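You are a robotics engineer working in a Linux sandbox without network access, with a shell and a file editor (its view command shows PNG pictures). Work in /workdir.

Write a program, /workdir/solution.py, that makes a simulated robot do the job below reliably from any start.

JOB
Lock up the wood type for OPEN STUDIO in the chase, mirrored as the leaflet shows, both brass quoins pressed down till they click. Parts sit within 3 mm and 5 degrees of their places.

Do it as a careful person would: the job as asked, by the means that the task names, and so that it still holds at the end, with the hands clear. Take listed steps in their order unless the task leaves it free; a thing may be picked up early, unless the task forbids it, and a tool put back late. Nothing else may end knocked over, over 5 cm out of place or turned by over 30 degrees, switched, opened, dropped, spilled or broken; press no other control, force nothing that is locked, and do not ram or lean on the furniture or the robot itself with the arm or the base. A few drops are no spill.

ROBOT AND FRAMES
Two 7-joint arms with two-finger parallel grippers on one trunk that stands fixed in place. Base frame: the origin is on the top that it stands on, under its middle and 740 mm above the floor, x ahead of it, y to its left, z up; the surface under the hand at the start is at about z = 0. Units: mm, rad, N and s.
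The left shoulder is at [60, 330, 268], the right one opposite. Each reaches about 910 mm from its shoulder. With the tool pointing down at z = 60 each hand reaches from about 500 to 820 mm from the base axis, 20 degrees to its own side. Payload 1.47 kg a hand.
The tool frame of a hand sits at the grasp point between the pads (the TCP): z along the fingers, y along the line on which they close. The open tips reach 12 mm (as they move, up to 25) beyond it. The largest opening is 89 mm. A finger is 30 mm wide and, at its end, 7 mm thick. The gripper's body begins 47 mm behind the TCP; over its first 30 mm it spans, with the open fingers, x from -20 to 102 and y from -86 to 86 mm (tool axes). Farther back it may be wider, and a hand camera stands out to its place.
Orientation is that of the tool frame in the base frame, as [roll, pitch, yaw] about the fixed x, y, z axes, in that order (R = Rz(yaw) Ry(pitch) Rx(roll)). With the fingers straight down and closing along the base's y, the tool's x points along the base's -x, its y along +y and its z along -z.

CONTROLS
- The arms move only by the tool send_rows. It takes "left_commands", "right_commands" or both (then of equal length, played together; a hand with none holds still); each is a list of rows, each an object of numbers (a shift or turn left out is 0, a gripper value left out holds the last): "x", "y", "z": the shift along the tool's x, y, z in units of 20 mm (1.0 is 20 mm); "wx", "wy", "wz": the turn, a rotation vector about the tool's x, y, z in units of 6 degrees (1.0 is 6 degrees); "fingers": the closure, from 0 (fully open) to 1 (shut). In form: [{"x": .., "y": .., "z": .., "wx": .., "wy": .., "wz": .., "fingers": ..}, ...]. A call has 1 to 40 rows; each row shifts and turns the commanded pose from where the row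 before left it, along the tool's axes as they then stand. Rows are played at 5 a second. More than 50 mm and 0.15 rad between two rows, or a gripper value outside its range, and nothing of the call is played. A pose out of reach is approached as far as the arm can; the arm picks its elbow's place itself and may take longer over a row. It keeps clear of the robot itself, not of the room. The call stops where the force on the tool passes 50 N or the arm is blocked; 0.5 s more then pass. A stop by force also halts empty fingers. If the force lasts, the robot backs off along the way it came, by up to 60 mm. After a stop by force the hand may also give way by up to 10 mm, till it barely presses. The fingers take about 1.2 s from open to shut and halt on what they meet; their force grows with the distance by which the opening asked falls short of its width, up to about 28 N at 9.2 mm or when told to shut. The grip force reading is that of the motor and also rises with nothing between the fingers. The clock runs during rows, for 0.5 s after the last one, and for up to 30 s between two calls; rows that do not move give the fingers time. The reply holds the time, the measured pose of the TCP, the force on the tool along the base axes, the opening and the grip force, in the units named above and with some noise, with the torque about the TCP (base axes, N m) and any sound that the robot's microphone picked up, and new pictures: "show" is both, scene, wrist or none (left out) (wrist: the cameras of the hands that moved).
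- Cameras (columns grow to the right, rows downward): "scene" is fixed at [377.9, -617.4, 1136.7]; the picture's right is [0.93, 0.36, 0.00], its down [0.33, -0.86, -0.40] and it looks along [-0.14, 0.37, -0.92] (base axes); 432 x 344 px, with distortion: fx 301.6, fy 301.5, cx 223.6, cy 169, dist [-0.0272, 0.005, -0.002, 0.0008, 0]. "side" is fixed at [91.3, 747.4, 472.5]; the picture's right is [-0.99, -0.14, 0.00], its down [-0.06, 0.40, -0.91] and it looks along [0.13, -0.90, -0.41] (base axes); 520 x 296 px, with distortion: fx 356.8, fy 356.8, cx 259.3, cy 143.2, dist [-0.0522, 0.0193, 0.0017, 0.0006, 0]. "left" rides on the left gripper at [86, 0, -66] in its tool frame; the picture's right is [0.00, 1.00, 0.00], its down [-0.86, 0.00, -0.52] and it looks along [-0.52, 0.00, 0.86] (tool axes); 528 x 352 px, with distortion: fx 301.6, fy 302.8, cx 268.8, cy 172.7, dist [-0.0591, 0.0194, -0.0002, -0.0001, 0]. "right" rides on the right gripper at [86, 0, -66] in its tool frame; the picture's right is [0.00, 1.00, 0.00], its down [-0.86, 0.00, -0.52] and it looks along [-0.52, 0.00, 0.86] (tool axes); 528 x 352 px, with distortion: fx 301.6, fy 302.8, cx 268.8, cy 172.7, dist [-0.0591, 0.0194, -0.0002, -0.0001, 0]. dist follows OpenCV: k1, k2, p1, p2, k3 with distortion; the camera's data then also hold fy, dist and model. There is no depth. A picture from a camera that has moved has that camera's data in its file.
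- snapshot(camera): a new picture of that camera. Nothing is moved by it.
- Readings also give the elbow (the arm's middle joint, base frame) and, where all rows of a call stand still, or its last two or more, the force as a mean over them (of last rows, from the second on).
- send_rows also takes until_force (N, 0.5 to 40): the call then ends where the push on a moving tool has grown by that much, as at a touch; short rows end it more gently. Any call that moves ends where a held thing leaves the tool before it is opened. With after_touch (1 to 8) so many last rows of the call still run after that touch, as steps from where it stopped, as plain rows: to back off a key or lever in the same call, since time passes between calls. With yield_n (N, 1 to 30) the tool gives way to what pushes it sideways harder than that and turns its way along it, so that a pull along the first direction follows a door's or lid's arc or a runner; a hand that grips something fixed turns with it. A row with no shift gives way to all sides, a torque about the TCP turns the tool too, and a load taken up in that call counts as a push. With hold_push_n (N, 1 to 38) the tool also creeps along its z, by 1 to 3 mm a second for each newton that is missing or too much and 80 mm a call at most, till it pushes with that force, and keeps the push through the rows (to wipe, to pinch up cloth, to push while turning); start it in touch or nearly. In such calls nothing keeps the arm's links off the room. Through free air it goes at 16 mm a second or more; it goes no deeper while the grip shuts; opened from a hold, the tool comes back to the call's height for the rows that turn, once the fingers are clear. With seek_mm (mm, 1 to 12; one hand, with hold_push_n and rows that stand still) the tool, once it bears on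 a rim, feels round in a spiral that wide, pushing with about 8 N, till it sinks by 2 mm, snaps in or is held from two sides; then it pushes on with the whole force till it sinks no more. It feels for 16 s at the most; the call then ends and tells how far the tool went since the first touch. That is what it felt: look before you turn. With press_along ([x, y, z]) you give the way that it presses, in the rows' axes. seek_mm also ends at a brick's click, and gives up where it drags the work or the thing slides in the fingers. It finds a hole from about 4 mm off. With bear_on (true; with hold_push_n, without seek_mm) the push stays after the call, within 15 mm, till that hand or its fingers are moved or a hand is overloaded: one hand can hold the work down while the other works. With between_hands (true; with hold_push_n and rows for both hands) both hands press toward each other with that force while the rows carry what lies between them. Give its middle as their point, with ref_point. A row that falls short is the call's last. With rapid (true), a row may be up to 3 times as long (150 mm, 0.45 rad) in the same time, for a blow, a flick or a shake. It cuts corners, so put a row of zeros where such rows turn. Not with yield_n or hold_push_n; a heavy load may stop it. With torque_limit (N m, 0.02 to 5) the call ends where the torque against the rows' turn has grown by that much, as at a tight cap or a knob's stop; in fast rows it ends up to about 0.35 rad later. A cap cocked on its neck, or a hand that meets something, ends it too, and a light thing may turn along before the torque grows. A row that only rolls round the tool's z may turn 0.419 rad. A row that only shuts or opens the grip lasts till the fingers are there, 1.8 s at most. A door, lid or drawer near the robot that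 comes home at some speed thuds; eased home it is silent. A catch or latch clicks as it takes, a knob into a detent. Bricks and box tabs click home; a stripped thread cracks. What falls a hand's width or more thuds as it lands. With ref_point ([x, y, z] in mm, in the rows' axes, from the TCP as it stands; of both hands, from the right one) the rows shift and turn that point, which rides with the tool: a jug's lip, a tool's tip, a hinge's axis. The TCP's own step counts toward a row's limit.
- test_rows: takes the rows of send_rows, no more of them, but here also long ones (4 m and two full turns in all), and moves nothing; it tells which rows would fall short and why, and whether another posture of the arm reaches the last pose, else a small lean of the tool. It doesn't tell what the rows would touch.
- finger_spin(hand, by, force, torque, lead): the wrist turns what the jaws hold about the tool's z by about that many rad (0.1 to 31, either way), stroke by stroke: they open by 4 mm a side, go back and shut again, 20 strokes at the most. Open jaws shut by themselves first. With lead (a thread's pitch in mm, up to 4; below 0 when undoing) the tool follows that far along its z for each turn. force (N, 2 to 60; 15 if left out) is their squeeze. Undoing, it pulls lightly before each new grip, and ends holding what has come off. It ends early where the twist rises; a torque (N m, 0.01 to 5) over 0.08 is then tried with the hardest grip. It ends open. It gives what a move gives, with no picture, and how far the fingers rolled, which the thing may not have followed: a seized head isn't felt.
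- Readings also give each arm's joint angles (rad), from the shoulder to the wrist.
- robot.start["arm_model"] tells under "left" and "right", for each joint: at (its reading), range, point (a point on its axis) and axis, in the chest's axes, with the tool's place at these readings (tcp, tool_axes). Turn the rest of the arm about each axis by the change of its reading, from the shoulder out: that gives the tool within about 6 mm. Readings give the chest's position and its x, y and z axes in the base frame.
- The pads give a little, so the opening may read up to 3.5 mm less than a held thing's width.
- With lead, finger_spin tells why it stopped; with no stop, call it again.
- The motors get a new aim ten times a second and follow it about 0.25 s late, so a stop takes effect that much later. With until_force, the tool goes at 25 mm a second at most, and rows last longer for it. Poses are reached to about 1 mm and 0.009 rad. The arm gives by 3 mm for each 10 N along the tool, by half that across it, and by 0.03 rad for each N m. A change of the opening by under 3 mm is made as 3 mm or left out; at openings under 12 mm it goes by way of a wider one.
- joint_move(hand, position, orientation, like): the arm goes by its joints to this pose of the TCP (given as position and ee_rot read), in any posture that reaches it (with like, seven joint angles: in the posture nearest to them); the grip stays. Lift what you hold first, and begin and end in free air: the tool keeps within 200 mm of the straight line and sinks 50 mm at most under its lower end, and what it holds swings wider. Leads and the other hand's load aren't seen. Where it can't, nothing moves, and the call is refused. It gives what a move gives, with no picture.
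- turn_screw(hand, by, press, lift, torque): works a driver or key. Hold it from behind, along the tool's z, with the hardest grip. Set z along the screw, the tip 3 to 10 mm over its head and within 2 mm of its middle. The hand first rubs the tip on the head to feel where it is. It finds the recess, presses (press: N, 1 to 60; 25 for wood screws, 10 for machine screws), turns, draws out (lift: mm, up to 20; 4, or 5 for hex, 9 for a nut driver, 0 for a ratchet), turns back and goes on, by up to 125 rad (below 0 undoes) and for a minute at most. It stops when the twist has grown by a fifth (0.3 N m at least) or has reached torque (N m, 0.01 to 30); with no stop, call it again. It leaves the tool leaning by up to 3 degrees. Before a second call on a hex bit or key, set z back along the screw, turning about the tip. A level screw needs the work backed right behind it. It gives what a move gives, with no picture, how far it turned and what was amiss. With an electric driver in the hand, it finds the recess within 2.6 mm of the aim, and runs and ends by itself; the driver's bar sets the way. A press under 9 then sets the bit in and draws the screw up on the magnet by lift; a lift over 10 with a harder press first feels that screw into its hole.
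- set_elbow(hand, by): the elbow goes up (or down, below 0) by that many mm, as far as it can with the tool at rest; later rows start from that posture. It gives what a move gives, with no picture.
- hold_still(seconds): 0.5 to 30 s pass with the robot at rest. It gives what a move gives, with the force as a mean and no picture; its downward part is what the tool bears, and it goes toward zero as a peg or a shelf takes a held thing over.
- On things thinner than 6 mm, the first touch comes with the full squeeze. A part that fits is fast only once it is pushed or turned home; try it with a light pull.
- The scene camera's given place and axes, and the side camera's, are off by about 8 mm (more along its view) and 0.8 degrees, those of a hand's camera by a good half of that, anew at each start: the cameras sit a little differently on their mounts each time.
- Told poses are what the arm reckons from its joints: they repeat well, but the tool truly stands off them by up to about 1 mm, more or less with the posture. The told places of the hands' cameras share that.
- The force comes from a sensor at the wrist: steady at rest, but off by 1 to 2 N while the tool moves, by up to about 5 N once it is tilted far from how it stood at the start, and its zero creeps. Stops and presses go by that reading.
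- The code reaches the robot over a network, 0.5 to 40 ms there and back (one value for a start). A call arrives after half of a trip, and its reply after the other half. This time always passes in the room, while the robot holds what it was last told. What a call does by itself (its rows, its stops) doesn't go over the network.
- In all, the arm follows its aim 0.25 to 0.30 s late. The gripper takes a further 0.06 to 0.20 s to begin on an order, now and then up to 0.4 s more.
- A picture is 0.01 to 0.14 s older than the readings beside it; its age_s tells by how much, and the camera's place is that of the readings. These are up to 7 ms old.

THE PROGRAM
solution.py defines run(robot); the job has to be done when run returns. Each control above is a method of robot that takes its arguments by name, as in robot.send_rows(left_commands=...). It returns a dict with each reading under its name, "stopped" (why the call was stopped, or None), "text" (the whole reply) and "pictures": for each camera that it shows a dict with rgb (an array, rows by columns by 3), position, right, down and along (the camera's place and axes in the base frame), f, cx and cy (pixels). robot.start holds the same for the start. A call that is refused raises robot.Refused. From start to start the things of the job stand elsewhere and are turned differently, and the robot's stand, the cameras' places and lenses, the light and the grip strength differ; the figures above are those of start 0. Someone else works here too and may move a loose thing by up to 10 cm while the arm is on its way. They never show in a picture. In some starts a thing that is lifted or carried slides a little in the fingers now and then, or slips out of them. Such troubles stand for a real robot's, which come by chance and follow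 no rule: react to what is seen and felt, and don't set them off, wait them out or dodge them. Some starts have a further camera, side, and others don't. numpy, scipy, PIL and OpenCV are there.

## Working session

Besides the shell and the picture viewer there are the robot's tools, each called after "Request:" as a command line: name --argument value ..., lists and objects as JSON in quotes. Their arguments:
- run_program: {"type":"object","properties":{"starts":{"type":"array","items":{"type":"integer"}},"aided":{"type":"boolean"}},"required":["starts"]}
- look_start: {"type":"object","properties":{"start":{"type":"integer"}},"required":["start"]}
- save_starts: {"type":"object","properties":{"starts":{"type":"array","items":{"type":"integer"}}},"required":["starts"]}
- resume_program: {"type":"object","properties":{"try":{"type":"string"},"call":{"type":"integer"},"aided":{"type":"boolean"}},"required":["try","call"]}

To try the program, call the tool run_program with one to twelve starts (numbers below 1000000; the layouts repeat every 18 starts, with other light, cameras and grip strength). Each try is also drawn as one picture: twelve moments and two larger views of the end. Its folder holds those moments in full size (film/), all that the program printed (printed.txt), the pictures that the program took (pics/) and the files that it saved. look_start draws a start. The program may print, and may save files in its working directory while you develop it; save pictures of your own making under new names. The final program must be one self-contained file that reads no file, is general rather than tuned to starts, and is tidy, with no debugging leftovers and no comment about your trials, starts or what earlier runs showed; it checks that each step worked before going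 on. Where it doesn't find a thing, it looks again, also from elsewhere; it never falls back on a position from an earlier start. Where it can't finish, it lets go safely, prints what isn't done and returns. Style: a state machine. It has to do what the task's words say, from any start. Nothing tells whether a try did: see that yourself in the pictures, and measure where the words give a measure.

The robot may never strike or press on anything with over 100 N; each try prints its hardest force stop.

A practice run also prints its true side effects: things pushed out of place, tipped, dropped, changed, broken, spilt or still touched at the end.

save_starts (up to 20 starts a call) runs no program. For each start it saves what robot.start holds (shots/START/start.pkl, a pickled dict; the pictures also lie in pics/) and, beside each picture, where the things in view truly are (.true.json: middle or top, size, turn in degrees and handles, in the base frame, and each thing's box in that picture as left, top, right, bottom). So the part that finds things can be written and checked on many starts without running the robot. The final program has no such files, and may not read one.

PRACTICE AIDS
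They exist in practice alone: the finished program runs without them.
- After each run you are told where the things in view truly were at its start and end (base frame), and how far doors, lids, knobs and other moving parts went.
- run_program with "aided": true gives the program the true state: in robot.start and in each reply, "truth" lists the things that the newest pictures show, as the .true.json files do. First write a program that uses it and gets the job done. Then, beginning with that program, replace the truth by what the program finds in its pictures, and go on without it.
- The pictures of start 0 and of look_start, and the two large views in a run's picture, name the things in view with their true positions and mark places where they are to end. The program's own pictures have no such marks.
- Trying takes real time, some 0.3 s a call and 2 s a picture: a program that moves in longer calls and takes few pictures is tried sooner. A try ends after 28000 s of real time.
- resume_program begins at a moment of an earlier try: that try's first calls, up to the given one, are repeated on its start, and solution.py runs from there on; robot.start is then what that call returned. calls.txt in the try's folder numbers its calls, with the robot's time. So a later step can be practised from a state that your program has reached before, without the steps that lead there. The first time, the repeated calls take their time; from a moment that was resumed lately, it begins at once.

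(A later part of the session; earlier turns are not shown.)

```bash
cd /workdir && cat src/f_bench.py
```

```text
# ------------------------------------------------------------------------------------ what lies where

MAST = [Column((0, 0), 54, 75), Box.between((-125, -36, 50), (74, 36, 115)),
        Box.between((-26, -26, 0), (26, 26, 1000), shift(-15, 0, 100) @ turn(Y, -13.2))]
TOLERANCE, TURN_TOLERANCE = 3.0, 5.0
ROWS = (('star', 'O', 'P', 'E', 'N', 'star'), ('S', 'T', 'U', 'D', 'I', 'O'))


@dataclass(eq=False)
class Slot:
    """A place in the forme. Its part goes home `toward` what it bears on and `along` that into the corner."""
    kind: Kind
    pose: np.ndarray
    toward: np.ndarray
    along: np.ndarray
    part: Part = None
    locked: bool = False
    owed: tuple = ()    # the ways in which it is still to be pushed, however it looks
    pushes: int = 0
    tries: int = 0

    @property
    def is_quoin(self):
        return self.kind.stuff == 'brass'


def forme():
    """The leaflet's steps in their order; each row reads from right to left."""
    slots, y = [], 0.0
    for names, spacer in zip(ROWS, (REGLET, LONG_BAR)):
        x = 0.0
        for name in names:
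            width = BLOCKS[name].size[0]
            slots.append(Slot(BLOCKS[name], shift(x - width / 2, y - BLOCK_LENGTH / 2, BLOCK_HEIGHT / 2), Y, X))
            x -= width
        thickness, length, height = spacer.size
        x = -length
        slots.append(Slot(spacer, shift(x / 2, y - BLOCK_LENGTH - thickness / 2, height / 2) @ turn(Z, 90), Y, X))
        y -= BLOCK_LENGTH + thickness
    thickness, length, height = SHORT_BAR.size
    slots.append(Slot(SHORT_BAR, shift(x - thickness / 2, -length / 2, height / 2), X, Y))
    height = LONG_QUOIN.size[2]
    slots.append(Slot(LONG_QUOIN, shift(x / 2, (y - DEPTH) / 2, height / 2) @ turn(Z, 90), Y, X))
    slots.append(Slot(SHORT_QUOIN, shift((x - thickness - WIDTH) / 2, -length / 2, height / 2), X, Y))
    return slots


class Bench:
    """All that is known about the table and the things on it."""

    def __init__(self, hands):
        self.hands = hands
        self.chase = self.leaflet = None
        self.slots = forme()
        self.loose = []
        self.leads = []         # places where something showed that could not be made out
        self.mishaps = []       # (kind, place) of the parts that fell and have not been looked for
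        self.fallen = set()     # kinds that may lie any way up
        self.stands = list(MAST)
        for hand in hands:
            self.stands += [Column(hand.shoulder, 64, 25), Column(hand.shoulder, 50, 320)]
        low, high = TABLE.bounds()
        ticks = [np.arange(low[axis] + 20, high[axis], 30) for axis in (0, 1)]
        self.cells = np.stack(np.meshgrid(*ticks, [10]), -1).reshape(-1, 3)
        self.seen = np.zeros(len(self.cells), bool)
        self.curiosity = np.ones(len(self.cells))

    def place_of(self, slot):
        return self.chase @ slot.pose

    def outward(self, way):
        """A direction in the chase as the base frame has it."""
        return self.chase[:3, :3] @ way

    def error(self, slot, part=None):
        """The offset (chase axes) and the turn by which a part, by default its own, stands off a slot."""
        place = self.place_of(slot)
        pose = slot.kind.nearest_alike((part or slot.part).pose, place)
        return (pose - place)[:3, 3] @ self.chase[:3, :3], angle_between(pose, place)

    def in_place(self, slot):
        offset, angle = self.error(slot)
        return np.linalg.norm(offset) <= TOLERANCE and angle <= TURN_TOLERANCE

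    def parts(self):
        return self.loose + [slot.part for slot in self.slots if slot.part]

    def tall_things(self):
        leaflet = [] if self.leaflet is None else [Box(self.leaflet @ box.pose, box.half + 4) for box in LEAFLET]
        return self.stands + leaflet

    def ironwork(self):
        return [] if self.chase is None else [box.placed(self.chase) for box in WALLS + LUGS + [STONE]]

    def on_stone(self, point):
        return STONE.placed(self.chase).gap(point * (1, 1, 0) + STONE_HEIGHT / 2 * Z) < 0

    def nearby(self, points):
        """Whether points lie on the piece of the table that belongs to the job."""
        off = np.linalg.norm(points - apply(self.chase, CHASE_MIDDLE), axis=-1)
        return (off < 630) & (TABLE.gap(points * (1, 1, 0) - Z) < 0)

    def fixed_screens(self, with_stone):
        """What may hide a part from a camera, other parts aside."""
        leaflet = [] if self.leaflet is None else [box.placed(self.leaflet) for box in LEAFLET]
        posts = [Box(stand.pose, stand.half * (0.8, 0.8, 1)) for stand in self.stands]
        iron = [Box(box.pose, box.half - 0.3) for box in self.ironwork()]
        return leaflet + posts + (iron if with_stone else iron[:-1])

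    def screens(self, point, without=None):
        """What may hide a part that lies at this point from a camera."""
        return self.fixed_screens(not self.on_stone(point)) + [p.body for p in self.parts() if p is not without]

    def fixtures(self):
        return [Box(TABLE.pose, TABLE.half + (900, 900, 0))] + self.tall_things() + self.ironwork()

    def obstacles(self, without=None):
        """All that must not be touched, the table first."""
        return self.fixtures() + [part.box for part in self.parts() if part is not without]

    def align(self, hand, view):
        """Corrects the hand's own idea of where it is by the chase in its picture."""
        screens = [box.placed(self.chase) for box in WALLS + LUGS] + [part.body for part in self.parts()]
        spread = np.array([1.0, 1.0, 1e-3, 1e-5, 1e-5, 1e-5])
        pose, support, count = fit_pose([view], CHASE_EDGES, self.chase, spread, (3, 2, 1.5, 1), screens)
        if support > 0.5 and count > 50 and view.grain(apply(pose, CHASE_MIDDLE)) < 1.0:
            change = (self.chase - pose)[:3, 3]
            hand.offset = hand.offset + change
            view.pose = moved(view.pose, change)
            view.screens = [box.placed(shift(*change)) for box in view.screens]

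    def track(self, view, part, starts=(), possible=lambda fit: True):
        """Follows a known part into a new picture, from its last pose or else from other starts.

        Returns None where too little of it is in sight.
        """
        kind, screens = part.kind, self.screens(part.middle, part)
        if in_sight(view, kind, part.pose, screens, -2) < 0.6 or view.grain(part.middle) > 1.9:
            return None
        reach = max(2.0, (1.5 + 2 * part.grain) / view.grain(part.middle))
        best = Part(kind, part.pose)
        for start in [part.pose, *starts]:
            fit = match([view], kind, start, FLAT, (reach, 0.7 * reach, 0.5 * reach, 1.5, 1), screens)
            if possible(fit) and fit.score - 0.003 * distance(fit.pose, part.pose) > best.score:
                best = fit
            if kind.glyph and best.score > SURE:
                break
        return best

    def observe(self, view, focus=None):
        """Brings the loose parts up to date from a picture. The part in focus is made out anew."""
        for part in list(self.loose):
            around = itertools.product((-4, 0, 4), repeat=2) if part is focus else ()
            fit = self.track(view, part, [shift(x, y) @ part.pose for x, y in around if x or y])
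            if fit is None or part.perched and part is not focus:
                continue
            if part.perched:
                vars(part).update(vars(fit))
                if fit.score < UNLIKE:
                    self.drop(part)
                continue
            if fit.score > UNLIKE and (part is focus or fit.doubt < 0.8 * part.doubt):
                fit = self.review(view, part, fit)
            if fit.score < (LIKELY if part is focus else UNLIKE):
                self.lose(part)
            elif part is focus or fit.score > LIKELY and \
                    (fit.doubt < part.doubt or distance(fit.pose, part.pose) > 3 + 3 * fit.doubt):
                vars(part).update(vars(fit))
        self.discover(view)
        self.leads = [lead for lead in self.leads if all(part.box.gap(lead) > 8 for part in self.parts())]
        corners = self.cells[:, None] + 35 * np.array([X, Y, -X, -Y])
        clear = view.shows(self.cells, self.fixed_screens(False)) & view.shows(corners).all(1)
        self.seen |= clear & (view.grain(self.cells) < 1.6)

    def review(self, view, part, fit):
        """The best account of what lies where a part was tracked to, be it another part or a longer one."""
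        screens, ground = self.screens(part.middle, part), fit.box.bounds()[0][2]
        fallen = {*self.astray(), part.kind} & self.fallen
        width, length, _ = fit.kind.extent(turn(Z, -yaw_of(fit.pose)) @ fit.pose)
        footprint = shift(*fit.middle[:2], ground) @ turn(Z, yaw_of(fit.pose))
        for larger, *size, whole in self.footprints(view, ground, part):
            if whole and size[1] > max(width, length) + 10 and distance(larger, footprint) < size[1] / 3:
                options = identify(view, larger, *size, fallen, screens)
                if options and options[0].score > LIKELY:
                    return options[0]
        return max([fit] + identify(view, footprint, width, length, fallen, screens), key=lambda one: one.score)

    def footprints(self, view, ground, without=None):
        """The footprints on the table or on the stone that nothing known accounts for."""
        parts = [part.body for part in self.parts() if part is not without]
        raised = ground > STONE_HEIGHT / 2
        screens = self.fixed_screens(not raised)
        found = footprints(view, ground, view.covered(screens + parts, 3), screens)
        return [(footprint, width, length, whole) for footprint, width, length, whole in found
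                if view.grain(footprint[:3, 3]) < 1.9 and width > 6 and length < 260
                and self.nearby(footprint[:3, 3]) and self.on_stone(footprint[:3, 3]) == raised]

    def discover(self, view):
        """Adds the parts that show in a picture for the first time."""
        for ground in (0.0, STONE_HEIGHT) if self.astray() else (0.0,):
            for footprint, width, length, whole in self.footprints(view, ground):
                options = identify(view, footprint, width, length, self.astray(), self.screens(footprint[:3, 3]))
                if options and options[0].score > (LIKELY if whole else SURE):
                    self.loose.append(options[0])
                elif all(np.linalg.norm(lead - footprint[:3, 3]) > 40 for lead in self.leads):
                    self.leads.append(footprint[:3, 3] + 8 * Z)

    def in_chase(self, kind):
        """The loose parts of a kind on the stone, where one picture does not show whether they lie flat."""
        return [part for part in self.loose if part.kind is kind and self.on_stone(part.middle)]

    def rummage(self, views, kind, near):
        """Makes out a fallen part, at whatever slant it lies, from several pictures."""
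        seeming = self.in_chase(kind)[-1:] if self.surplus(kind) >= 0 else []
        self.loose = [part for part in self.loose if part not in seeming]
        fit = find_fallen(views, kind, near, self.parts(), self.fixtures(), self.fixed_screens(True))
        for part in seeming:
            flat = match(views, kind, part.pose, FLAT, (3, 2, 1.5, 1), self.screens(near))
            overlap = -clearance(flat.box.surface(4), self.obstacles())
            if flat.score + 0.03 - 0.1 * max(0, overlap - 1.5) > fit.score or fit.score <= UNLIKE:
                self.loose.append(part)
                return
        if fit.score > UNLIKE:
            self.loose.append(fit)

    def surplus(self, kind):
        """How many more parts of a kind are known than the forme needs."""
        held = [hand.load for hand in self.hands if hand.load]
        return sum(part.kind is kind for part in self.parts() + held) - sum(slot.kind is kind for slot in self.slots)

    def astray(self):
        """The kinds of which a part has fallen and is not yet found."""
        return [kind for kind in self.fallen if self.surplus(kind) < 0]

    def lose(self, part):
        """Forgets where a part is and wants its surroundings looked at again."""
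        self.loose = [other for other in self.loose if other is not part]
        for slot in self.slots:
            if slot.part is part:
                slot.part, slot.locked = None, False
        near = np.linalg.norm((self.cells - part.middle)[:, :2], axis=1) < 150
        self.seen &= ~near
        self.curiosity[near] = 8

    def drop(self, part):
        """Notes that a part has fallen or tipped over about here."""
        self.lose(part)
        self.fallen.add(part.kind)
        height = 10 + STONE_HEIGHT * self.on_stone(part.middle)
        self.mishaps.append((part.kind, part.middle * (1, 1, 0) + height * Z))

    def fill(self, slot, part):
        """Notes that a part stands in its slot or only a push away from it."""
        self.loose = [other for other in self.loose if other is not part]
        slot.part, slot.pushes = part, 0
        slot.owed = () if slot.is_quoin else (slot.toward,) if slot.kind.glyph else (slot.along, slot.toward)
        self.settle(slot)

    def within_a_push(self, slot, part):
        offset, angle = self.error(slot, part)
        farthest = (2, 2) if slot.is_quoin else (40, 25)
        gaps = -np.array([slot.toward, slot.along]) @ offset
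        return angle < 12 and abs(offset[2]) < 2 and ((gaps > -3) & (gaps < farthest)).all()

    def settle(self, slot):
        """Takes a slot's part back to where it bears on its neighbours, if it seems to be beyond that."""
        beyond = np.maximum(self.error(slot)[0], 0) * (1, 1, 0)
        slot.part.pose = moved(slot.part.pose, -self.outward(beyond))

    def check_forme(self, view, focus=None):
        """Brings the parts in the chase up to date from a picture. Tells whether it showed the one in focus."""
        shown = False
        for slot in self.slots:
            if slot.part and (slot is focus or slot.kind.glyph):
                gaps = itertools.product((0, 4, 9, 15), (0, 4)) if slot is focus else [(0, 0)]
                shown |= self.find_in_slot(view, slot, gaps) and slot is focus
            if slot.part and slot.kind.stuff == 'dark':
                self.gauge(view, slot)
        return shown

    def find_in_slot(self, view, slot, gaps):
        """Looks for a slot's part where it last stood and at these gaps from its place; tells whether it showed."""
        place = slot.kind.nearest_alike(self.place_of(slot), slot.part.pose)
        starts = [moved(place, -self.outward(a * slot.toward + b * slot.along)) for a, b in gaps]
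        fit = self.track(view, slot.part, starts, lambda one: self.error(slot, one)[0][:2].max() < 2)
        if fit is None or fit.grain > 1.0 or fit.score < (LIKELY if slot.kind.glyph else UNLIKE):
            return False
        vars(slot.part).update(vars(fit))
        self.settle(slot)
        return True

    def gauge(self, view, slot):
        """Finds by its colour how far a bar stands from its corner, which its edges hardly show."""
        bar, gap = slot.part, -self.error(slot)[0] @ slot.along
        screens = self.screens(bar.middle, bar)
        if in_sight(view, bar.kind, bar.pose, screens, -1) > 0.97 and view.grain(bar.middle) < 1.0:
            poses = [moved(bar.pose, (gap - other) * self.outward(slot.along)) for other in np.arange(0, gap + 7, 0.8)]
            scores = [likeness(view, bar.kind, pose, screens) - 0.004 * distance(pose, bar.pose) for pose in poses]
            if max(scores) > LIKELY:
                bar.pose = poses[int(np.argmax(scores))]

    def free_spots(self, kind, without=None):
        """Middles of the patches of table that were seen empty."""
        room = np.min([thing.gap(self.cells) for thing in self.obstacles(without)[1:]] +
                      [np.linalg.norm(self.cells - lead, axis=1) - 40 for lead in self.leads], 0)
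        reach = kind.size[1] / 2 + 30
        inland = self.nearby(self.cells[:, None] + (reach + 60) * np.array([X, Y, -X, -Y])).all(1)
        return self.cells[self.seen & inland & (room > reach)] * (1, 1, 0)


def yaw_of(pose):
    """The heading of the first of a part's axes that lies level."""
    return heading(pose[:3, int(abs(pose[2, 0]) > 0.7)])


def levelled(pose):
    """The way a part lies, squared to the base axes."""
    rotation = (turn(Z, -yaw_of(pose)) @ pose)[:3, :3]
    options = Rotation.create_group('O').as_matrix()
    return frame(options[np.argmax((options * rotation).sum((1, 2)))])
```

View /workdir/v/show.png

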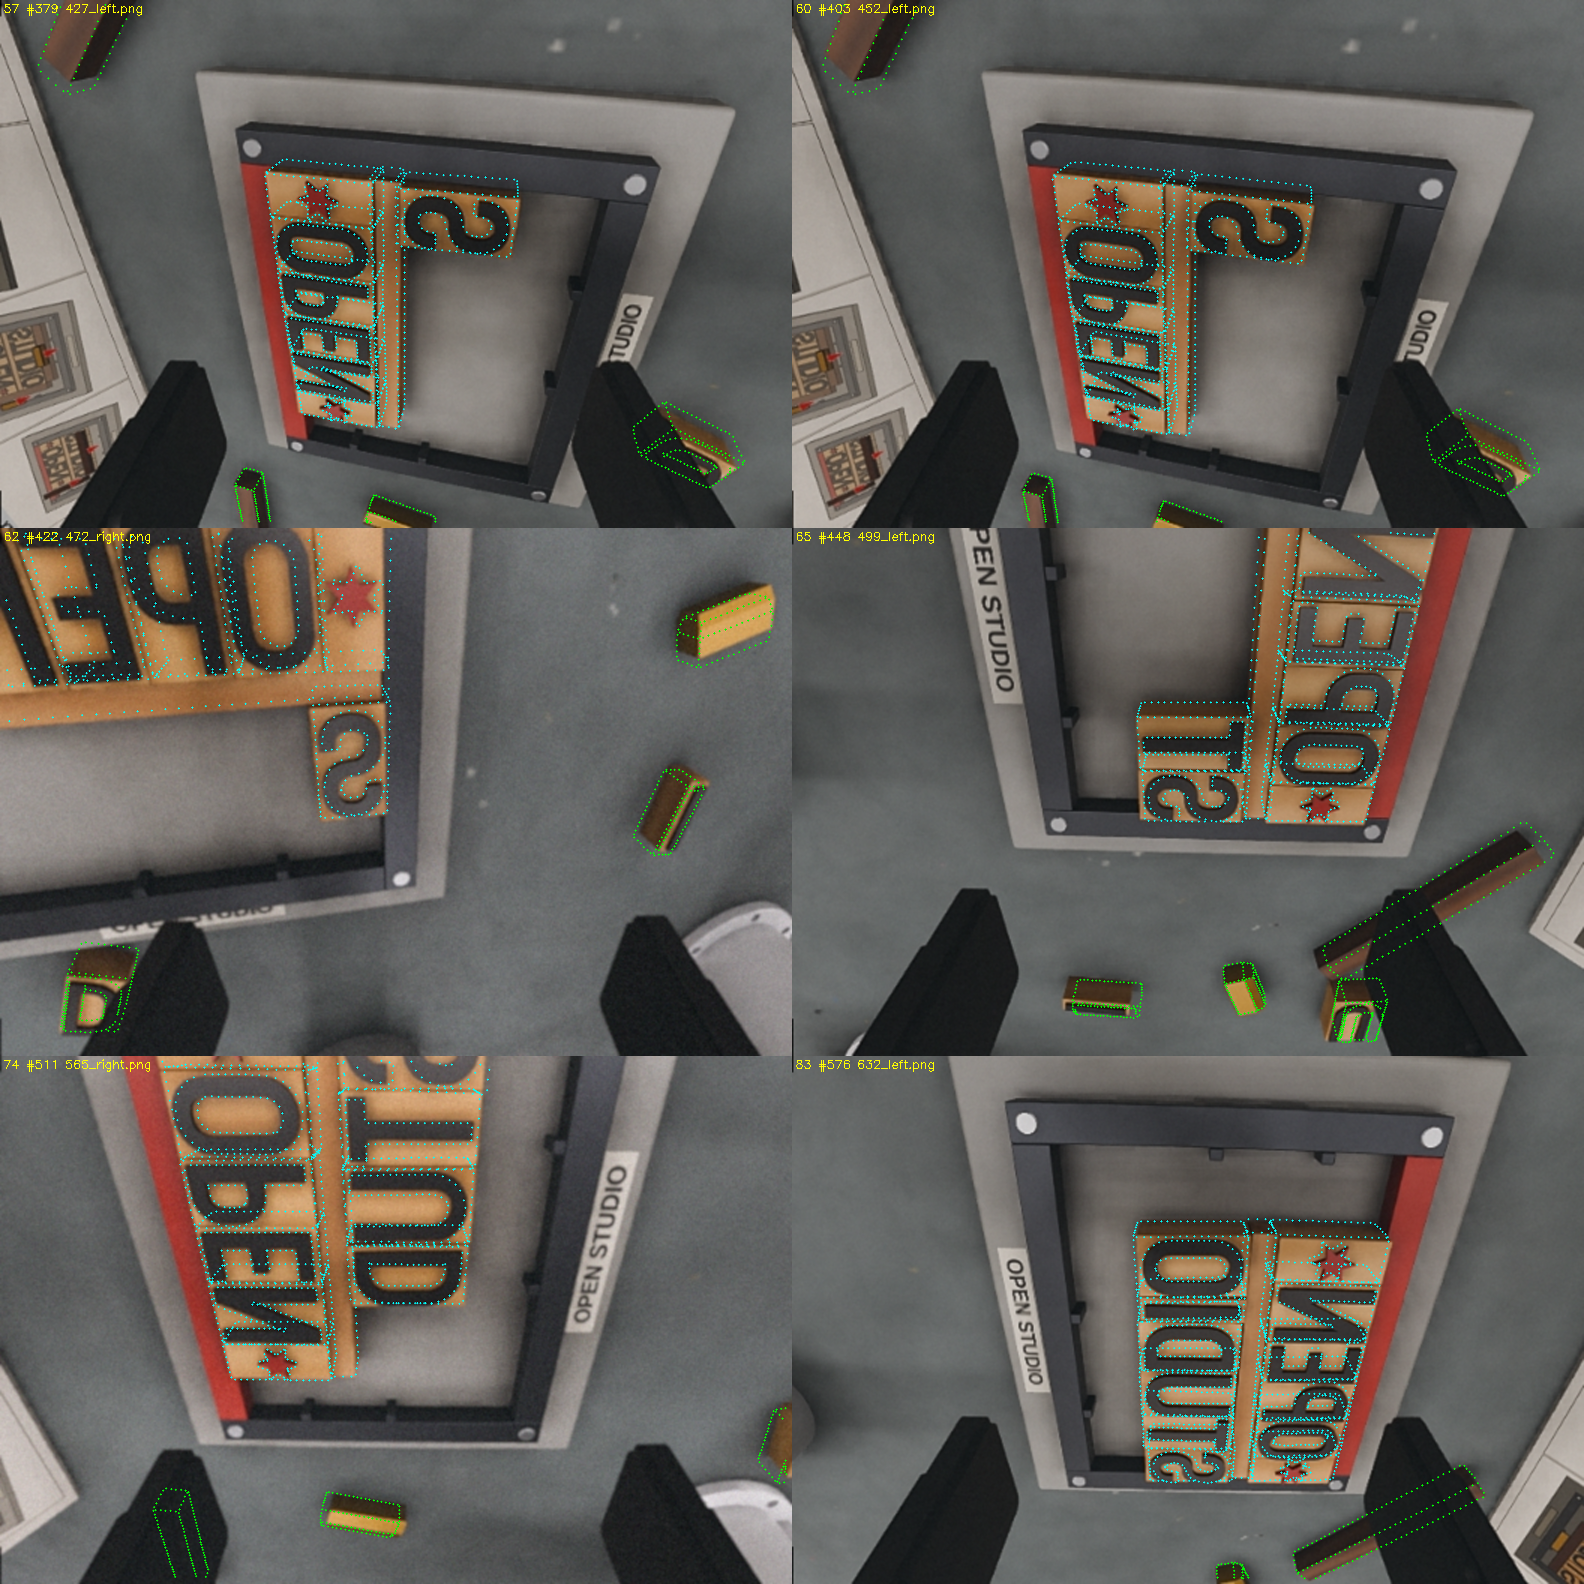

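```bash
cd /workdir && cut -c1-260 runs/029_start38/out.txt | sed -n 1,60p; cat src/c_vision.py
```

```text
#0 t=0 LOCATE  [left]
#0 t=0 CALIBRATE  [left]
    #1 set_elbow left t=2.9 at [343.1, 310.5, 357.2] F [-0.2, -0.1, -0.1] w 88.8   [  24.  -39.  -13.  128.   -8.   90. -166.]
    #4 joint_move left t=10.2 at [211.2, 700.4, 199.7] F [-0.3, -0.1, 0.0] w 88.8   [ -64.  -11.   -3.  134.   -1.   58. -120.]
    #5 joint_move right t=11.6 at [458.7, -56.3, 260.7] F [-0.2, -0.1, -0.2] w 88.8   [  30.    2.    4.  110.   -0.   69. -145.]
    #16 joint_move right t=30.7 at [209.6, -701.9, 200.1] F [-0.4, -0.3, -0.3] w 88.8   [-66. -11.  -2. 134.  -0.  58. 117.]
    #21 set_elbow left t=40.5 at [324.7, 71.0, 190.3] F [-0.3, 0.2, -0.1] w 88.8   [  9. -20.  33. 140.  13.  57. -46.]
  chase [319.5  80.1  20. ] 1.51 leaflet [551.7  82.8] -0.1
  mount [ 1.1 -1.   2. ] [0.5 0.1 0.2] offset [-0.4  0.1  0. ]
  mount [-3.7 -5.6 11.5] [-0.2  0.6 -0.5] offset [0. 0. 0.]
  loose N(485,205):0.85 long quoin(335,301):0.86 reglet(347,429):0.85 T(315,520):0.91 U(438,-215):0.86 long bar(462,-106):0.87 short quoin(358,-191):0.89 S(131,-135):0.83 O(223,-131):0.87 D(158,149):0.85 O(39,215):0.85 P(224,276):0.87 short bar(466,345):0.83 I
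  cpu 7.0
#25 t=47 SEARCH star [left]
    #26 set_elbow left t=54.2 at [323.9, 86.1, 189.6] F [-0.6, 0.2, 0.1] w 88.8   [ 12. -22.  29. 142.  12.  57. 113.]
  loose N(485,205):0.85 long quoin(335,301):0.86 reglet(345,428):0.87 T(314,520):0.92 U(438,-215):0.86 long bar(462,-106):0.87 short quoin(358,-191):0.89 S(131,-135):0.83 O(223,-131):0.87 D(158,149):0.85 O(39,215):0.85 P(224,276):0.87 short bar(474,343):0.87 I
#28 t=57 APPROACH star [left]
  star at [149.8 498.3  11.5] up [-0. -0.  1.] score 0.94 left w21.6 o37.6 lean 22 rest True q [ 41. -38.  35. 161.   8.  70. -40.] -> PICK
#30 t=61 PICK star [left]
PICK: the jaws did not close on the star
#34 t=68 RECOVER star [left]
#37 t=72 APPROACH star [left]
  star at [149.8 498.3  11.5] up [-0. -0.  1.] score 0.94 left w21.6 o37.6 lean 22 rest True q [ 40. -39.  35. 161.   9.  70. -41.] -> CHOOSE
#41 t=74 SEARCH star [left]
  loose N(485,205):0.85 long quoin(335,301):0.86 reglet(345,428):0.87 T(314,520):0.92 U(438,-215):0.86 long bar(462,-106):0.87 short quoin(358,-191):0.89 S(131,-135):0.83 O(223,-131):0.87 D(158,149):0.85 O(39,215):0.85 P(223,271):0.84 short bar(474,343):0.87 I
#43 t=77 APPROACH star [left]
  star at [149.9 552.4  11.5] up [ 0. -0.  1.] score 0.93 left w50.0 o66.0 lean 0 rest False q [  63.  -43.    7.  169.    6.   54. -125.] -> PICK
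#45 t=81 PICK star [left]
#49 t=90 SET_IN star [left]
  in hand star moved [-0.  -0.   0.3] turned [-0.1  1.   0.1] score 0.86 w 50.0
    #54 send_rows left t=100.7 at [359.0, 4.5, 52.1] F [-0.7, 1.0, -0.4] w 50.0 stopped in row 14 (left hand): TOUCH  
#56 t=103 PUSH_HOME star [left]
    #62 send_rows left t=112.1 at [384.8, 3.4, 46.2] F [-1.7, 0.2, 0.0] w 88.8 stopped in row 12 (left hand): TOUCH  
    #63 send_rows left t=113.9 at [384.6, 3.1, 46.6] F [-2.3, 0.5, -0.6] w 88.8 stopped in row 6 (left hand): TOUCH  
  forme star(0.0,-2.2,1.6|0.85) off [-0.4  0.1  0. ]
#66 t=119 PUSH_HOME star [left]
    #71 send_rows left t=126.9 at [384.7, 2.1, 44.3] F [-1.9, 0.0, 0.1] w 88.8 stopped in row 10 (left hand): TOUCH  
  forme star(-0.0,-2.1,1.7|0.85) off [-0.4  0.1  0. ]
#74 t=132 PUSH_HOME star [left]
    #79 send_rows left t=140.0 at [337.0, 1.0, 59.6] F [-2.0, 0.2, 0.0] w 0.0 stopped in row 10 (left hand): TOUCH  
    #80 send_rows left t=141.5 at [337.1, 0.9, 59.6] F [-2.2, 0.0, 0.2] w 0.0 stopped in row 5 (left hand): TOUCH  
  forme star(0.0,-2.0,1.5|0.85) off [-0.4  0.1  0. ]
#82 t=145 PUSH_HOME star [left]
    #87 send_rows left t=153.5 at [385.0, 2.1, 44.0] F [-1.9, 0.2, -0.3] w 88.8 stopped in row 13 (left hand): TOUCH  
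  forme star(-0.1,-2.3,1.9|0.84) off [-0.4  0.1  0. ]
#90 t=158 PUSH_HOME star [left]
    #95 send_rows left t=166.0 at [384.7, 2.0, 44.8] F [-2.2, 0.2, 0.0] w 88.8 stopped in row 12 (left hand): TOUCH  
  forme star(-0.0,-2.0,2.0|0.84) off [-0.4  0.1  0. ]
#98 t=170 APPROACH O [left]
  O at [ 224.9 -130.6   11.5] up [-0.  0.  1.] score 0.88 left w50.0 o66.0 lean 0 rest False q [ -30.   13.  -42.  122.   12.   49. -159.] -> PICK
#100 t=173 PICK O [left]
#104 t=182 SET_IN O [left]
  in hand O moved [-0.   0.  -0.4] turned [-0.2 -0.2  0.1] score 0.71 w 50.0
    #108 send_rows left t=189.1 at [357.6, 30.1, 51.4] F [-0.2, 0.1, 0.2] w 50.0 stopped in row 8 (left hand): TOUCH  
    #109 send_rows left t=192.4 at [358.0, 25.3, 51.4] F [-0.1, 1.1, -0.2] w 50.0 stopped in row 14 (left hand): TOUCH  
#111 t=194 PUSH_HOME O [left]
    #116 send_rows left t=200.2 at [323.5, 22.8, 59.7] F [-0.4, 0.0, 0.7] w 0.0 stopped in row 4 (left hand): TOUCH  
    #117 send_rows left t=203.3 at [336.9, 23.5, 59.9] F [-1.7, 0.3, 0.2] w 0.0 stopped in row 13 (left hand): TOUCH  
  forme star(0.0,-2.7,0.6|0.87) O(-0.0,-1.8,0.9|0.80) off [-0.4  0.1  0. ]
#119 t=207 PUSH_HOME star [left]
    #124 send_rows left t=215.5 at [336.9, -11.7, 60.5] F [-1.7, 0.1, 0.3] w 0.0 stopped in row 10 (left hand): TOUCH  
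# ------------------------------------------------------------------------------------ pictures

def ramp(value, low, high):
    return np.clip((value - low) / (high - low), 0, 1)


class View:
    """A picture, the pose of its camera, and the boxes that stand in its way."""

    def __init__(self, picture, pose=None, screens=()):
        axes = np.array([picture['right'], picture['down'], picture['along']], float).T
        self.pose = frame(Rotation.from_matrix(axes).as_matrix(), picture['position']) if pose is None else pose
        self.screens = list(screens)
        self.focal = np.array([picture['f'], picture.get('fy', picture['f'])], float)
        self.centre = np.array([picture['cx'], picture['cy']], float)
        self.lens = np.array(picture.get('dist', np.zeros(5)), float)
        self.rgb = cv2.GaussianBlur(np.asarray(picture['rgb'], np.float32), (0, 0), 0.7)
        self.size = np.array(self.rgb.shape[1::-1])
        chroma = -np.diff(np.log(self.rgb + 8), axis=2)
        grey = (np.abs(chroma.sum(2)) < 0.22) & (self.rgb[..., 1] > 45)
        self.chroma = chroma - (np.median(chroma[grey], 0) if grey.any() else 0)
        self.red = ramp(self.chroma[..., 0] - self.chroma[..., 1], 0.25, 0.4)
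        self.warm = ramp(self.chroma.sum(2), 0.1, 0.3) * (1 - self.red)

    @property
    def eye(self):
        return self.pose[:3, 3]

    def grain(self, point):
        """The size of a pixel at that point."""
        return np.linalg.norm(point - self.eye, axis=-1) / self.focal[0]

    def project(self, points):
        local = (points - self.eye) @ self.pose[:3, :3]
        flat = np.clip(local[..., :2] / np.maximum(local[..., 2:], 1.0), -3, 3)
        x, y = flat[..., 0], flat[..., 1]
        k1, k2, p1, p2, k3 = self.lens
        r2 = np.minimum(x * x + y * y, 2.0)
        radial = 1 + r2 * (k1 + r2 * (k2 + r2 * k3))
        bent = np.stack([x * radial + 2 * p1 * x * y + p2 * (r2 + 2 * x * x),
                         y * radial + 2 * p2 * x * y + p1 * (r2 + 2 * y * y)], -1)
        return np.where(local[..., 2:] > 1.0, bent * self.focal + self.centre, -1e3)

    def rays(self, pixels):
        matrix = np.array([[self.focal[0], 0, self.centre[0]], [0, self.focal[1], self.centre[1]], [0, 0, 1]])
        flat = cv2.undistortPoints(np.array(pixels, float).reshape(-1, 1, 2), matrix, self.lens).reshape(-1, 2)
        return np.c_[flat, np.ones(len(flat))] @ self.pose[:3, :3].T

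    def at_height(self, pixels, height):
        rays = self.rays(pixels)
        return self.eye + rays * ((height - self.eye[2]) / np.minimum(rays[:, 2], -1e-3))[:, None]

    def inside(self, pixels, border=3):
        return ((pixels > border) & (pixels < self.size - 1 - border)).all(-1)

    def shows(self, points, screens=(), border=3):
        seen = self.inside(self.project(points), border)
        for screen in itertools.chain(self.screens, screens):
            seen &= ~screen.hides(points, self.eye)
        return seen

    def sample(self, pixels, image=None):
        pixels = pixels.astype(np.float32)
        return cv2.remap(self.rgb if image is None else image, pixels[..., 0], pixels[..., 1],
                         cv2.INTER_LINEAR, borderMode=cv2.BORDER_REPLICATE)

    def paint(self, image, rings, value, origin=0.0, scale=1):
        """Fills rings of 3-D points into an image that begins at the pixel `origin`."""
        cv2.fillPoly(image, [np.int32(16 * ((self.project(ring) - origin + 0.5) * scale - 0.5)) for ring in rings],
                     value, shift=4)

    def paint_box(self, image, box, origin=0.0):
        points = box.surface(25) if box.half.max() > 100 else box.corners()
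        points = points[(points - self.eye) @ self.pose[:3, 2] > 5]
        if len(points) > 2:
            hull = cv2.convexHull(np.float32(self.project(points)), returnPoints=False)
            self.paint(image, [points[hull[:, 0]]], 1, origin)

    def covered(self, boxes, border=0):
        """The pixels that the boxes and the view's own screens take up."""
        mask = np.zeros(self.size[::-1], np.uint8)
        for box in itertools.chain(self.screens, boxes):
            self.paint_box(mask, box)
        return cv2.dilate(mask, np.ones((2 * border + 1,) * 2, np.uint8)) > 0

    def visible_edges(self, edges, screens=()):
        """The edges in sight, and which of them are outlines rather than creases."""
        toward = unit(self.eye - edges.point)
        first, second = (edges.first * toward).sum(1), (edges.second * toward).sum(1)
        outline = (first > 0) != (second > 0)
        keep = outline | (edges.crease & (np.minimum(first, second) > 0.12))
        keep[keep] = self.shows(edges.point[keep], screens)
        return edges.only(keep), outline[keep]

    def find_edges(self, edges, outline, reach):
        """For each edge point: its pixel, outward normal, the offset to the best edge found, and its strength."""
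        pixel = self.project(edges.point)
        along = unit(self.project(edges.point + 0.5 * edges.tangent) - pixel)
        normal = along[:, ::-1] * (1, -1)
        outward = self.project(edges.point + unit(edges.first + edges.second)) - pixel
        normal *= np.where((normal * outward).sum(1) < 0, -1, 1)[:, None]
        steps = np.arange(-np.ceil(2 * reach) - 2, np.ceil(2 * reach) + 2.1, 0.5)
        line = pixel[:, None] + steps[:, None] * normal[:, None]
        profile = sum(self.sample(line + k * along[:, None]) for k in (-0.8, 0, 0.8)) / 3
        change = profile[:, 4:-2] - profile[:, 2:-4]
        inner, outer = profile[:, :-6], profile[:, 6:]
        grey = change.mean(2, keepdims=True)
        slope = np.sqrt(grey[..., 0] ** 2 + 3 * ((change - grey) ** 2).sum(2))
        level = 25 + 0.5 * (inner + outer).mean(2)
        sense = (np.log((inner + 8) / (outer + 8)) @ POLARITY[edges.style].transpose(0, 2, 1)).max(2)
        gate = np.where(outline[:, None], np.clip(0.45 + 7 * sense, 0.1, 1), 0.8)
        strength = gate * np.tanh(np.maximum(slope - 1.2, 0) / level / 0.09)
        offsets = steps[3:-3]
        peak = (slope >= np.roll(slope, 1, 1)) & (slope > np.roll(slope, -1, 1))
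        peak[:, [0, -1]] = False
        best = np.argmax(peak * strength * np.exp(-0.5 * (offsets / reach) ** 2), 1)
        row = np.arange(len(best))
        before, at, after = (slope[row, best + k] for k in (-1, 0, 1))
        fine = np.clip(0.25 * (after - before) / np.maximum(2 * at - before - after, 1e-3), -0.3, 0.3)
        return pixel, normal, offsets[best] + fine, (peak * strength)[row, best]


FLAT = np.array([30, 30, 1e-3, 1e-5, 1e-5, 0.5])
LOOSE = np.array([30, 30, 8, 0.01, 0.01, 0.5])
FREE = np.array([30, 30, 30, 0.5, 0.5, 0.5])
SAGGING = np.array([0.1, 0.7, 3, 0.01, 0.1, 0.01])
SLIDING = np.array([3, 0.7, 3, 0.01, 0.1, 0.01])


def fit_pose(views, edges, pose, spread, reaches=(3, 2, 1.5, 1, 1), screens=(), axes=np.eye(4), sieve=None):
    """Moves a model onto the edges in the pictures.

    `spread` says how far it may shift and turn (rad) along the given axes. Returns the pose, the
    share of its edges that the pictures bear out, and how many edge points were in sight.
    """
    pivot = frame(axes[:3, :3], apply(pose, edges.point.mean(0)))
    start, total, support, count = inverse(pivot) @ pose, np.zeros(6), 0.0, 0
    for reach in reaches:
        placed = edges.placed(pose)
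        rows, offsets, strengths, weights = [], [], [], []
        for view in views:
            seen, outline = view.visible_edges(placed.only(sieve(pose, view.eye)) if sieve else placed, screens)
            if not len(outline):
                continue
            pixel, normal, offset, strength = view.find_edges(seen, outline, reach)
            pull = np.stack([((view.project(seen.point + 0.2 * axis) - pixel) * normal).sum(1) / 0.2
                             for axis in pivot[:3, :3].T], 1)
            lever = (seen.point - pivot[:3, 3]) @ pivot[:3, :3] - total[:3]
            rows.append(np.c_[pull, np.cross(lever, pull)])
            offsets.append(offset)
            strengths.append(strength)
            weights.append(np.where(outline, 1.0, 0.5))
        count = sum(map(len, offsets))
        if count < 8:
            return pose, 0.0, count
        rows, offsets, strengths, weights = map(np.concatenate, (rows, offsets, strengths, weights))
        step = np.zeros(6)
        for scale in (reach, 0.6 * reach, 0.4 * reach, 0.4 * reach):
            weight = weights * strengths / (1 + ((offsets - rows @ step) / scale) ** 2) / 0.8 ** 2
            step = np.linalg.solve(rows.T @ (rows * weight[:, None]) + np.diag(spread ** -2.0),
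                                   rows.T @ (weight * offsets) - total / spread ** 2)
        total += step
        pose = pivot @ twist(total) @ start
        support = np.average(strengths * np.exp(-0.5 * ((offsets - rows @ step) / 0.8) ** 2), weights=weights)
    return pose, support, count
```

```bash
cd /workdir && for d in runs/*_start38 runs/*_start2 runs/*_start20; do [ -f $d/out.txt ] && echo $d && grep -E "^  (chase|mount)" $d/out.txt; done; grep -c "off \[-0.4" runs/025_start38/out.txt; grep "forme" runs/025_start38/out.txt | cut -c1-200 | head -30; sed -n '/^def calibrate/,/^def [a-z_]*(/p' src/d_finding.py
```

```text
runs/025_start38
  chase [319.5  80.2  20. ] 1.41 leaflet [551.7  82.9] -0.1
  mount [ 0.8 -0.9  2.1] [0.5 0.1 0.1] offset [-0.4  0.3  0. ]
  mount [-3.6 -5.7 11.5] [-0.2  0.6 -0.4] offset [0. 0. 0.]
runs/029_start38
  chase [319.5  80.1  20. ] 1.51 leaflet [551.7  82.8] -0.1
  mount [ 1.1 -1.   2. ] [0.5 0.1 0.2] offset [-0.4  0.1  0. ]
  mount [-3.7 -5.6 11.5] [-0.2  0.6 -0.5] offset [0. 0. 0.]
runs/011_start2
  chase [320.6  79.4  20. ] 0.11 leaflet [552.4  79.7] 0.2
  mount [ 1.3 -0.9 -2.1] [-0.3  0.1  0. ] offset [ 0.7 -0.5  0. ]
  mount [ 3.3 -1.2 -2.2] [-0. -0.  0.] offset [0. 0. 0.]
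runs/018_start2
  chase [320.1  79.7  20. ] 0.18 leaflet [552.1  79.9] 0.2
  mount [ 1.7 -0.9 -2.1] [-0.3  0.  -0. ] offset [ 0.3 -0.3  0. ]
  mount [ 2.9 -1.1 -2.2] [-0.   0.  -0.1] offset [0. 0. 0.]
runs/019_start2
  chase [320.3  79.6  20. ] 0.14 leaflet [552.2  79.9] 0.1
  mount [ 1.7 -1.  -2.2] [-0.3  0.   0. ] offset [ 0.5 -0.5  0. ]
  mount [ 3.  -0.9 -2.3] [ 0.   0.  -0.1] offset [0. 0. 0.]
30
  forme star(-0.3,-2.0,1.3|0.84) off [-0.4  0.3  0. ]
  forme star(0.0,-2.1,1.7|0.84) off [-0.4  0.3  0. ]
  forme star(-0.2,-2.0,1.5|0.85) off [-0.4  0.3  0. ]
  forme star(-0.2,-2.0,1.6|0.84) off [-0.4  0.3  0. ]
  forme star(0.0,-2.6,0.6|0.88) O(-0.0,-2.0,0.1|0.81) off [-0.4  0.3  0. ]
  forme star(0.0,-2.1,0.9|0.76) O(-0.0,-1.6,0.2|0.83) off [-0.4  0.3  0. ]
  forme star(0.0,-2.3,0.9|0.88) O(0.0,-1.6,0.9|0.81) off [-0.4  0.3  0. ]
  forme star(0.0,-2.5,1.2|0.77) O(0.0,-1.7,0.5|0.83) off [-0.4  0.3  0. ]
  forme star(-0.0,-2.5,1.1|0.88) O(0.0,-1.7,1.1|0.81) off [-0.4  0.3  0. ]
  forme star(0.0,-2.2,0.8|0.79) O(0.0,-1.4,0.8|0.82) off [-0.4  0.3  0. ]
  forme star(0.0,-2.3,1.2|0.79) O(0.0,-1.8,0.1|0.85) P(-0.2,-0.8,0.4|0.85) off [-0.4  0.3  0. ]
  forme O(-0.0,-0.3,0.2|0.84) P(-0.0,-0.1,0.4|0.85) E(-0.1,-0.0,0.7|0.84) off [0.2 2.  0. ]
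  forme P(0.0,-0.9,0.9|0.85) E(0.0,-0.4,1.1|0.88) N(0.0,0.0,0.4|0.83) off [-0.4  0.3  0. ]
  forme E(-0.0,-1.0,1.1|0.86) N(0.0,-0.1,0.9|0.87) star(0.0,0.0,0.4|0.82) off [-0.4  0.3  0. ]
  forme star(0.0,-2.5,1.5|0.87) O(0.0,-1.6,1.8|0.82) P(-0.0,-1.0,0.2|0.80) E(-0.0,-0.8,0.9|0.85) N(0.0,-0.1,0.9|0.87) star(0.0,0.0,0.4|0.82) off [-0.4  0.3  0. ]
  forme N(-0.5,-0.0,0.4|0.79) star(-0.4,-0.0,0.4|0.84) reglet(-1.0,0.0,0.0|0.90) off [0.6 1.3 0. ]
  forme star(0.0,0.0,1.2|0.84) reglet(-1.0,0.0,0.0|0.90) S(-1.4,-2.2,0.5|0.84) off [-0.4  0.3  0. ]
  forme star(0.0,0.0,1.2|0.84) reglet(-1.0,0.0,0.0|0.90) S(-1.4,-2.0,1.1|0.84) off [-0.4  0.3  0. ]
  forme star(0.0,0.0,1.2|0.84) reglet(-1.0,0.0,0.0|0.90) S(-1.5,-1.8,1.6|0.83) off [-0.4  0.3  0. ]
  forme reglet(-1.0,0.0,0.0|0.90) S(-1.3,-2.3,0.9|0.88) T(-1.1,-1.4,0.3|0.84) off [-0.4  0.3  0. ]
  forme star(0.0,0.0,1.2|0.84) reglet(-1.0,0.0,0.0|0.90) S(-1.3,-2.4,1.3|0.84) T(-1.3,-2.0,0.5|0.85) off [-0.4  0.3  0. ]
  forme star(0.0,0.0,1.2|0.84) reglet(-1.0,0.0,0.0|0.90) S(-1.1,-2.4,1.4|0.83) T(-1.1,-1.9,0.7|0.84) off [-0.4  0.3  0. ]
  forme star(0.0,0.0,1.2|0.84) reglet(-1.0,0.0,0.0|0.90) S(-1.2,-1.9,1.6|0.83) T(-1.2,-1.6,1.0|0.85) off [-0.4  0.3  0. ]
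  forme reglet(-1.0,0.0,0.0|0.90) S(-1.0,-2.3,1.4|0.87) T(-0.9,-1.5,1.0|0.84) off [-0.4  0.3  0. ]
  forme S(-0.6,-2.7,1.7|0.87) T(-0.5,-1.9,1.1|0.88) U(-0.9,-1.2,0.7|0.82) off [-0.4  0.3  0. ]
  forme star(0.0,0.0,1.5|0.77) reglet(-1.0,0.0,0.0|0.90) S(-0.9,-1.9,1.7|0.83) T(-0.8,-1.3,1.1|0.86) U(-1.1,-0.8,0.1|0.81) off [-0.4  0.3  0. ]
  forme T(-1.1,-0.2,1.0|0.83) U(-1.3,-0.7,0.8|0.82) D(-1.8,0.0,0.9|0.85) off [0.5 1.2 0. ]
  forme T(-0.0,-0.6,0.2|0.86) U(0.0,-1.1,0.1|0.85) D(0.0,-0.1,0.4|0.82) off [0.7 0.  0. ]
  forme U(-0.0,-1.0,0.3|0.85) D(-0.0,-0.0,0.1|0.86) I(-0.4,-0.0,1.3|0.77) off [-0.5  0.8  0. ]
  forme D(0.0,-0.4,0.8|0.84) I(-0.0,-0.5,0.9|0.82) O(-0.8,-0.0,0.9|0.82) off [-1.   0.5  0. ]
def calibrate(shots, chase):
    """A hand camera's pose on its tool and the chase's pose, from (view, tool pose) pairs that show the chase."""
    sightings = []
    for view, tool in shots:
        guess = find_chase([view])
        guess = chase if guess is None else guess
        walls = [box.placed(guess) for box in WALLS + LUGS]
        pose = fit_pose([view], CHASE_EDGES, guess, LOOSE, (6, 4, 3, 2))[0]
        for reaches in (3, 2, 1.5), (1.5, 1, 1):
            pose, support, _ = fit_pose([view], CHASE_EDGES, pose, FREE, reaches, walls)
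            walls = [box.placed(pose) for box in WALLS + LUGS]
        edges, outline = view.visible_edges(CHASE_EDGES.placed(pose), walls)
        pixel, normal, offset, strength = view.find_edges(edges, outline, 1.5)
        good = (strength > 0.4) & (np.abs(offset) < 1.2)
        if support > 0.5 and good.sum() > 80:
            sightings.append((view, tool, apply(inverse(pose), edges.point[good]), normal[good],
                              (pixel + normal * offset[:, None])[good]))
    if len(sightings) < 3:
        return None

    def unpack(x):
        return CAMERA @ twist(x[:6]), chase @ twist([x[6], x[7], 0, 0, 0, x[8]])

    def misfit(x):
        mount, pose = unpack(x)
        slack = x[9:].reshape(-1, 3)
        errors = [x[:3] / 8, x[3:6] / 0.015, x[9:] / 0.25]
        for (view, tool, points, normal, pixel), own in zip(sightings, slack):
            view.pose = moved(tool, own) @ mount
            errors.append(((view.project(apply(pose, points)) - pixel) * normal).sum(1) / 0.7)
        return np.concatenate(errors)

    return unpack(least_squares(misfit, np.zeros(9 + 3 * len(sightings)), loss='soft_l1', x_scale='jac').x)
```

```bash
cd /workdir && for d in runs/02[0-9]_start*; do [ -f $d/out.txt ] && echo $(basename $d) $(grep -E "^  mount" $d/out.txt | sed 's/  mount//' | tr '\n' '|'); done | sort -u -k1,1 | awk '!s[substr($1,5)]++'
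```

```text
020_start23 [ 0.4 1.9 -1.1] [-0.1 -0.3 -0.2] offset [-1.1 2.2 0. ]| [ 3.1 1.5 -2.6] [-0.1 -0.1 -0.2] offset [0. 0. 0.]|
020_start28 [-1.2 -4.9 4. ] [-1. -0.3 -0.1] offset [-0.1 -0.5 0. ]| [-2.3 -4.6 6.2] [-0. 0.4 0.2] offset [0. 0. 0.]|
020_start29 [3.1 3.1 5.7] [ 0.3 0. -0. ] offset [0. 0. 0.]| [ 1. 2.1 -7.7] [-0.7 0.3 0.1] offset [ 0.5 -0. 0. ]|
020_start30 [-0.3 1. 9.7] [0.3 0.3 0.3] offset [-0.1 -0. 0. ]| [-3.7 -1.3 2.6] [0.4 0.3 0.2] offset [0. 0. 0.]|
020_start31 [-1.1 -2.8 -5.8] [-0.5 -0.5 -0.3] offset [-0.4 1.2 0. ]| [ 0.1 -2.9 -0.8] [ 0. -0. -0.] offset [0. 0. 0.]|
020_start32 [ 0. 3.2 -7.5] [-0.2 0.2 0.1] offset [-0.2 0.2 0. ]| [-1.6 4.2 -5.2] [-0. -0.1 0. ] offset [0. 0. 0.]|
020_start33 [-1.1 -5.4 -4.7] [ 0.1 -0.5 -0.2] offset [-0. 0.5 0. ]| [ 1.7 -2. -2.6] [-0.1 -0.1 -0.2] offset [0. 0. 0.]|
020_start34 [-1.2 -2. 3.9] [-0.4 -0.4 -0.1] offset [-0.4 -0.2 0. ]| [ 1.7 3.9 -2.4] [ 0.1 -0.3 0.1] offset [0. 0. 0.]|
020_start35 [ 4. 0.2 -2.5] [0.1 0.1 0. ] offset [0. 0. 0.]| [ -5.5 -1.8 -10.2] [-0.2 -0.1 0. ] offset [-0. 0.3 0. ]|
020_start40 [ 4.7 0.8 -1.9] [ 0.1 -0.2 -0.3] offset [-0.4 0.6 0. ]| [1.4 0.6 0.2] [-0.2 0.2 0. ] offset [0. 0. 0.]|
020_start42 [ 3.1 -2.1 -5.7] [-0.2 -0.5 -0.3] offset [-0.4 0. 0. ]| [0.7 3.8 7. ] [0.1 0.3 0.3] offset [0. 0. 0.]|
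020_start43 [-3. -2.1 -9.4] [0.1 0. 0.1] offset [0. 0. 0.]| [ 3.4 -0.7 -9.7] [ 0.1 -0. -0.1] offset [ 0.2 -0.3 0. ]|
023_start44 [-3.4 3. 3. ] [-0.4 0.1 0.1] offset [0. 0. 0.]| [-1.8 -3.2 7.1] [0.1 0.1 0.1] offset [ 0.4 -0.4 0. ]|
023_start45 [ 0.7 1.7 -0.3] [-0.7 -0.1 -0.1] offset [ 0.6 -1.8 0. ]| [1.6 4.5 7.5] [-0.1 -0.1 -0.1] offset [0. 0. 0.]|
023_start46 [-0.4 -0. 5.6] [-0.1 0.2 0.1] offset [-0. -1.4 0. ]| [ 4. 2.2 -0.3] [-0.6 -0.1 -0.1] offset [0. 0. 0.]|
023_start47 [2.2 3.5 0.6] [-0.2 0.2 0.1] offset [0. 0. 0.]| [-0.7 -3.4 -2.3] [ 0.1 -0.2 0.1] offset [0.7 0.4 0. ]|
023_start48 [ 1.7 -7.4 3.4] [-0.1 0.1 0.1] offset [-0.3 0.1 0. ]| [-0.9 -1.3 -3.3] [-0.3 0. 0.1] offset [0. 0. 0.]|
023_start49 [2.4 2.1 6.9] [-0.2 0.1 0. ] offset [-0.2 -0.2 0. ]| [-1.5 -2.6 -6.3] [-0.7 0. 0.1] offset [0. 0. 0.]|
023_start50 [-2.3 5.1 10.8] [-0.1 -0.1 -0. ] offset [-0.2 -0.3 0. ]| [-2.8 -0.8 -9.2] [-0.2 0.1 0.2] offset [0. 0. 0.]|
023_start51 [ 1.1 -1.8 -6. ] [-0.4 0. 0.1] offset [-0.1 1.2 0. ]| [ -2.9 -1.7 -10.8] [0.1 0.4 0.5] offset [0. 0. 0.]|
023_start52 [-1.2 -0.3 -2.7] [-0.9 -0.1 -0.1] offset [ 0.1 -0.1 0. ]| [6.2 1.1 3.5] [-0.2 0.1 -0.2] offset [0. 0. 0.]|
023_start53 [-1. -0.4 8. ] [-0.1 0.2 0.1] offset [0. 0. 0.]| [ 6.2 -0.1 3.7] [-0. -0.1 -0.2] offset [ 0. -0.1 0. ]|
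023_start54 [-0.7 -2.5 2.5] [-0.2 -0.3 -0.2] offset [0. 0. 0.]| [-3.1 -2.3 -0.8] [-0.4 -0. 0.1] offset [ 0.4 -0.6 0. ]|
023_start55 [ 4.1 -0.5 -4.5] [-0.4 -0. -0.1] offset [0. 0. 0.]| [-2.1 -3.9 9.5] [-0.2 0.2 0.1] offset [-1.1 -0.2 0. ]|
025_start36 [-1.6 -3.5 -2.6] [0.2 0.2 0.2] offset [0. 0. 0.]| [ 0.4 2. -0.9] [-0.1 0.1 0.2] offset [0.6 0.2 0. ]|
025_start37 [-7.1 0.4 0.4] [ 0.4 -0.1 -0. ] offset [0. 0. 0.]| [-1.3 -1.2 -3.9] [ 0. -0.1 0.1] offset [-0.1 -1.9 0. ]|
025_start38 [ 0.8 -0.9 2.1] [0.5 0.1 0.1] offset [-0.4 0.3 0. ]| [-3.6 -5.7 11.5] [-0.2 0.6 -0.4] offset [0. 0. 0.]|
025_start39 [-7.6 -5.1 6.3] [-0.3 0. 0.2] offset [0. 0. 0.]| [ 0.4 -6.8 8.5] [-0.4 0.3 0.2] offset [-0.2 0.4 0. ]|
025_start41 [ 0.3 -2.3 -1.3] [-0.2 -0.1 -0.1] offset [0.7 0.2 0. ]| [-1.5 0.2 -6. ] [-0.2 0.2 0.2] offset [0. 0. 0.]|
```

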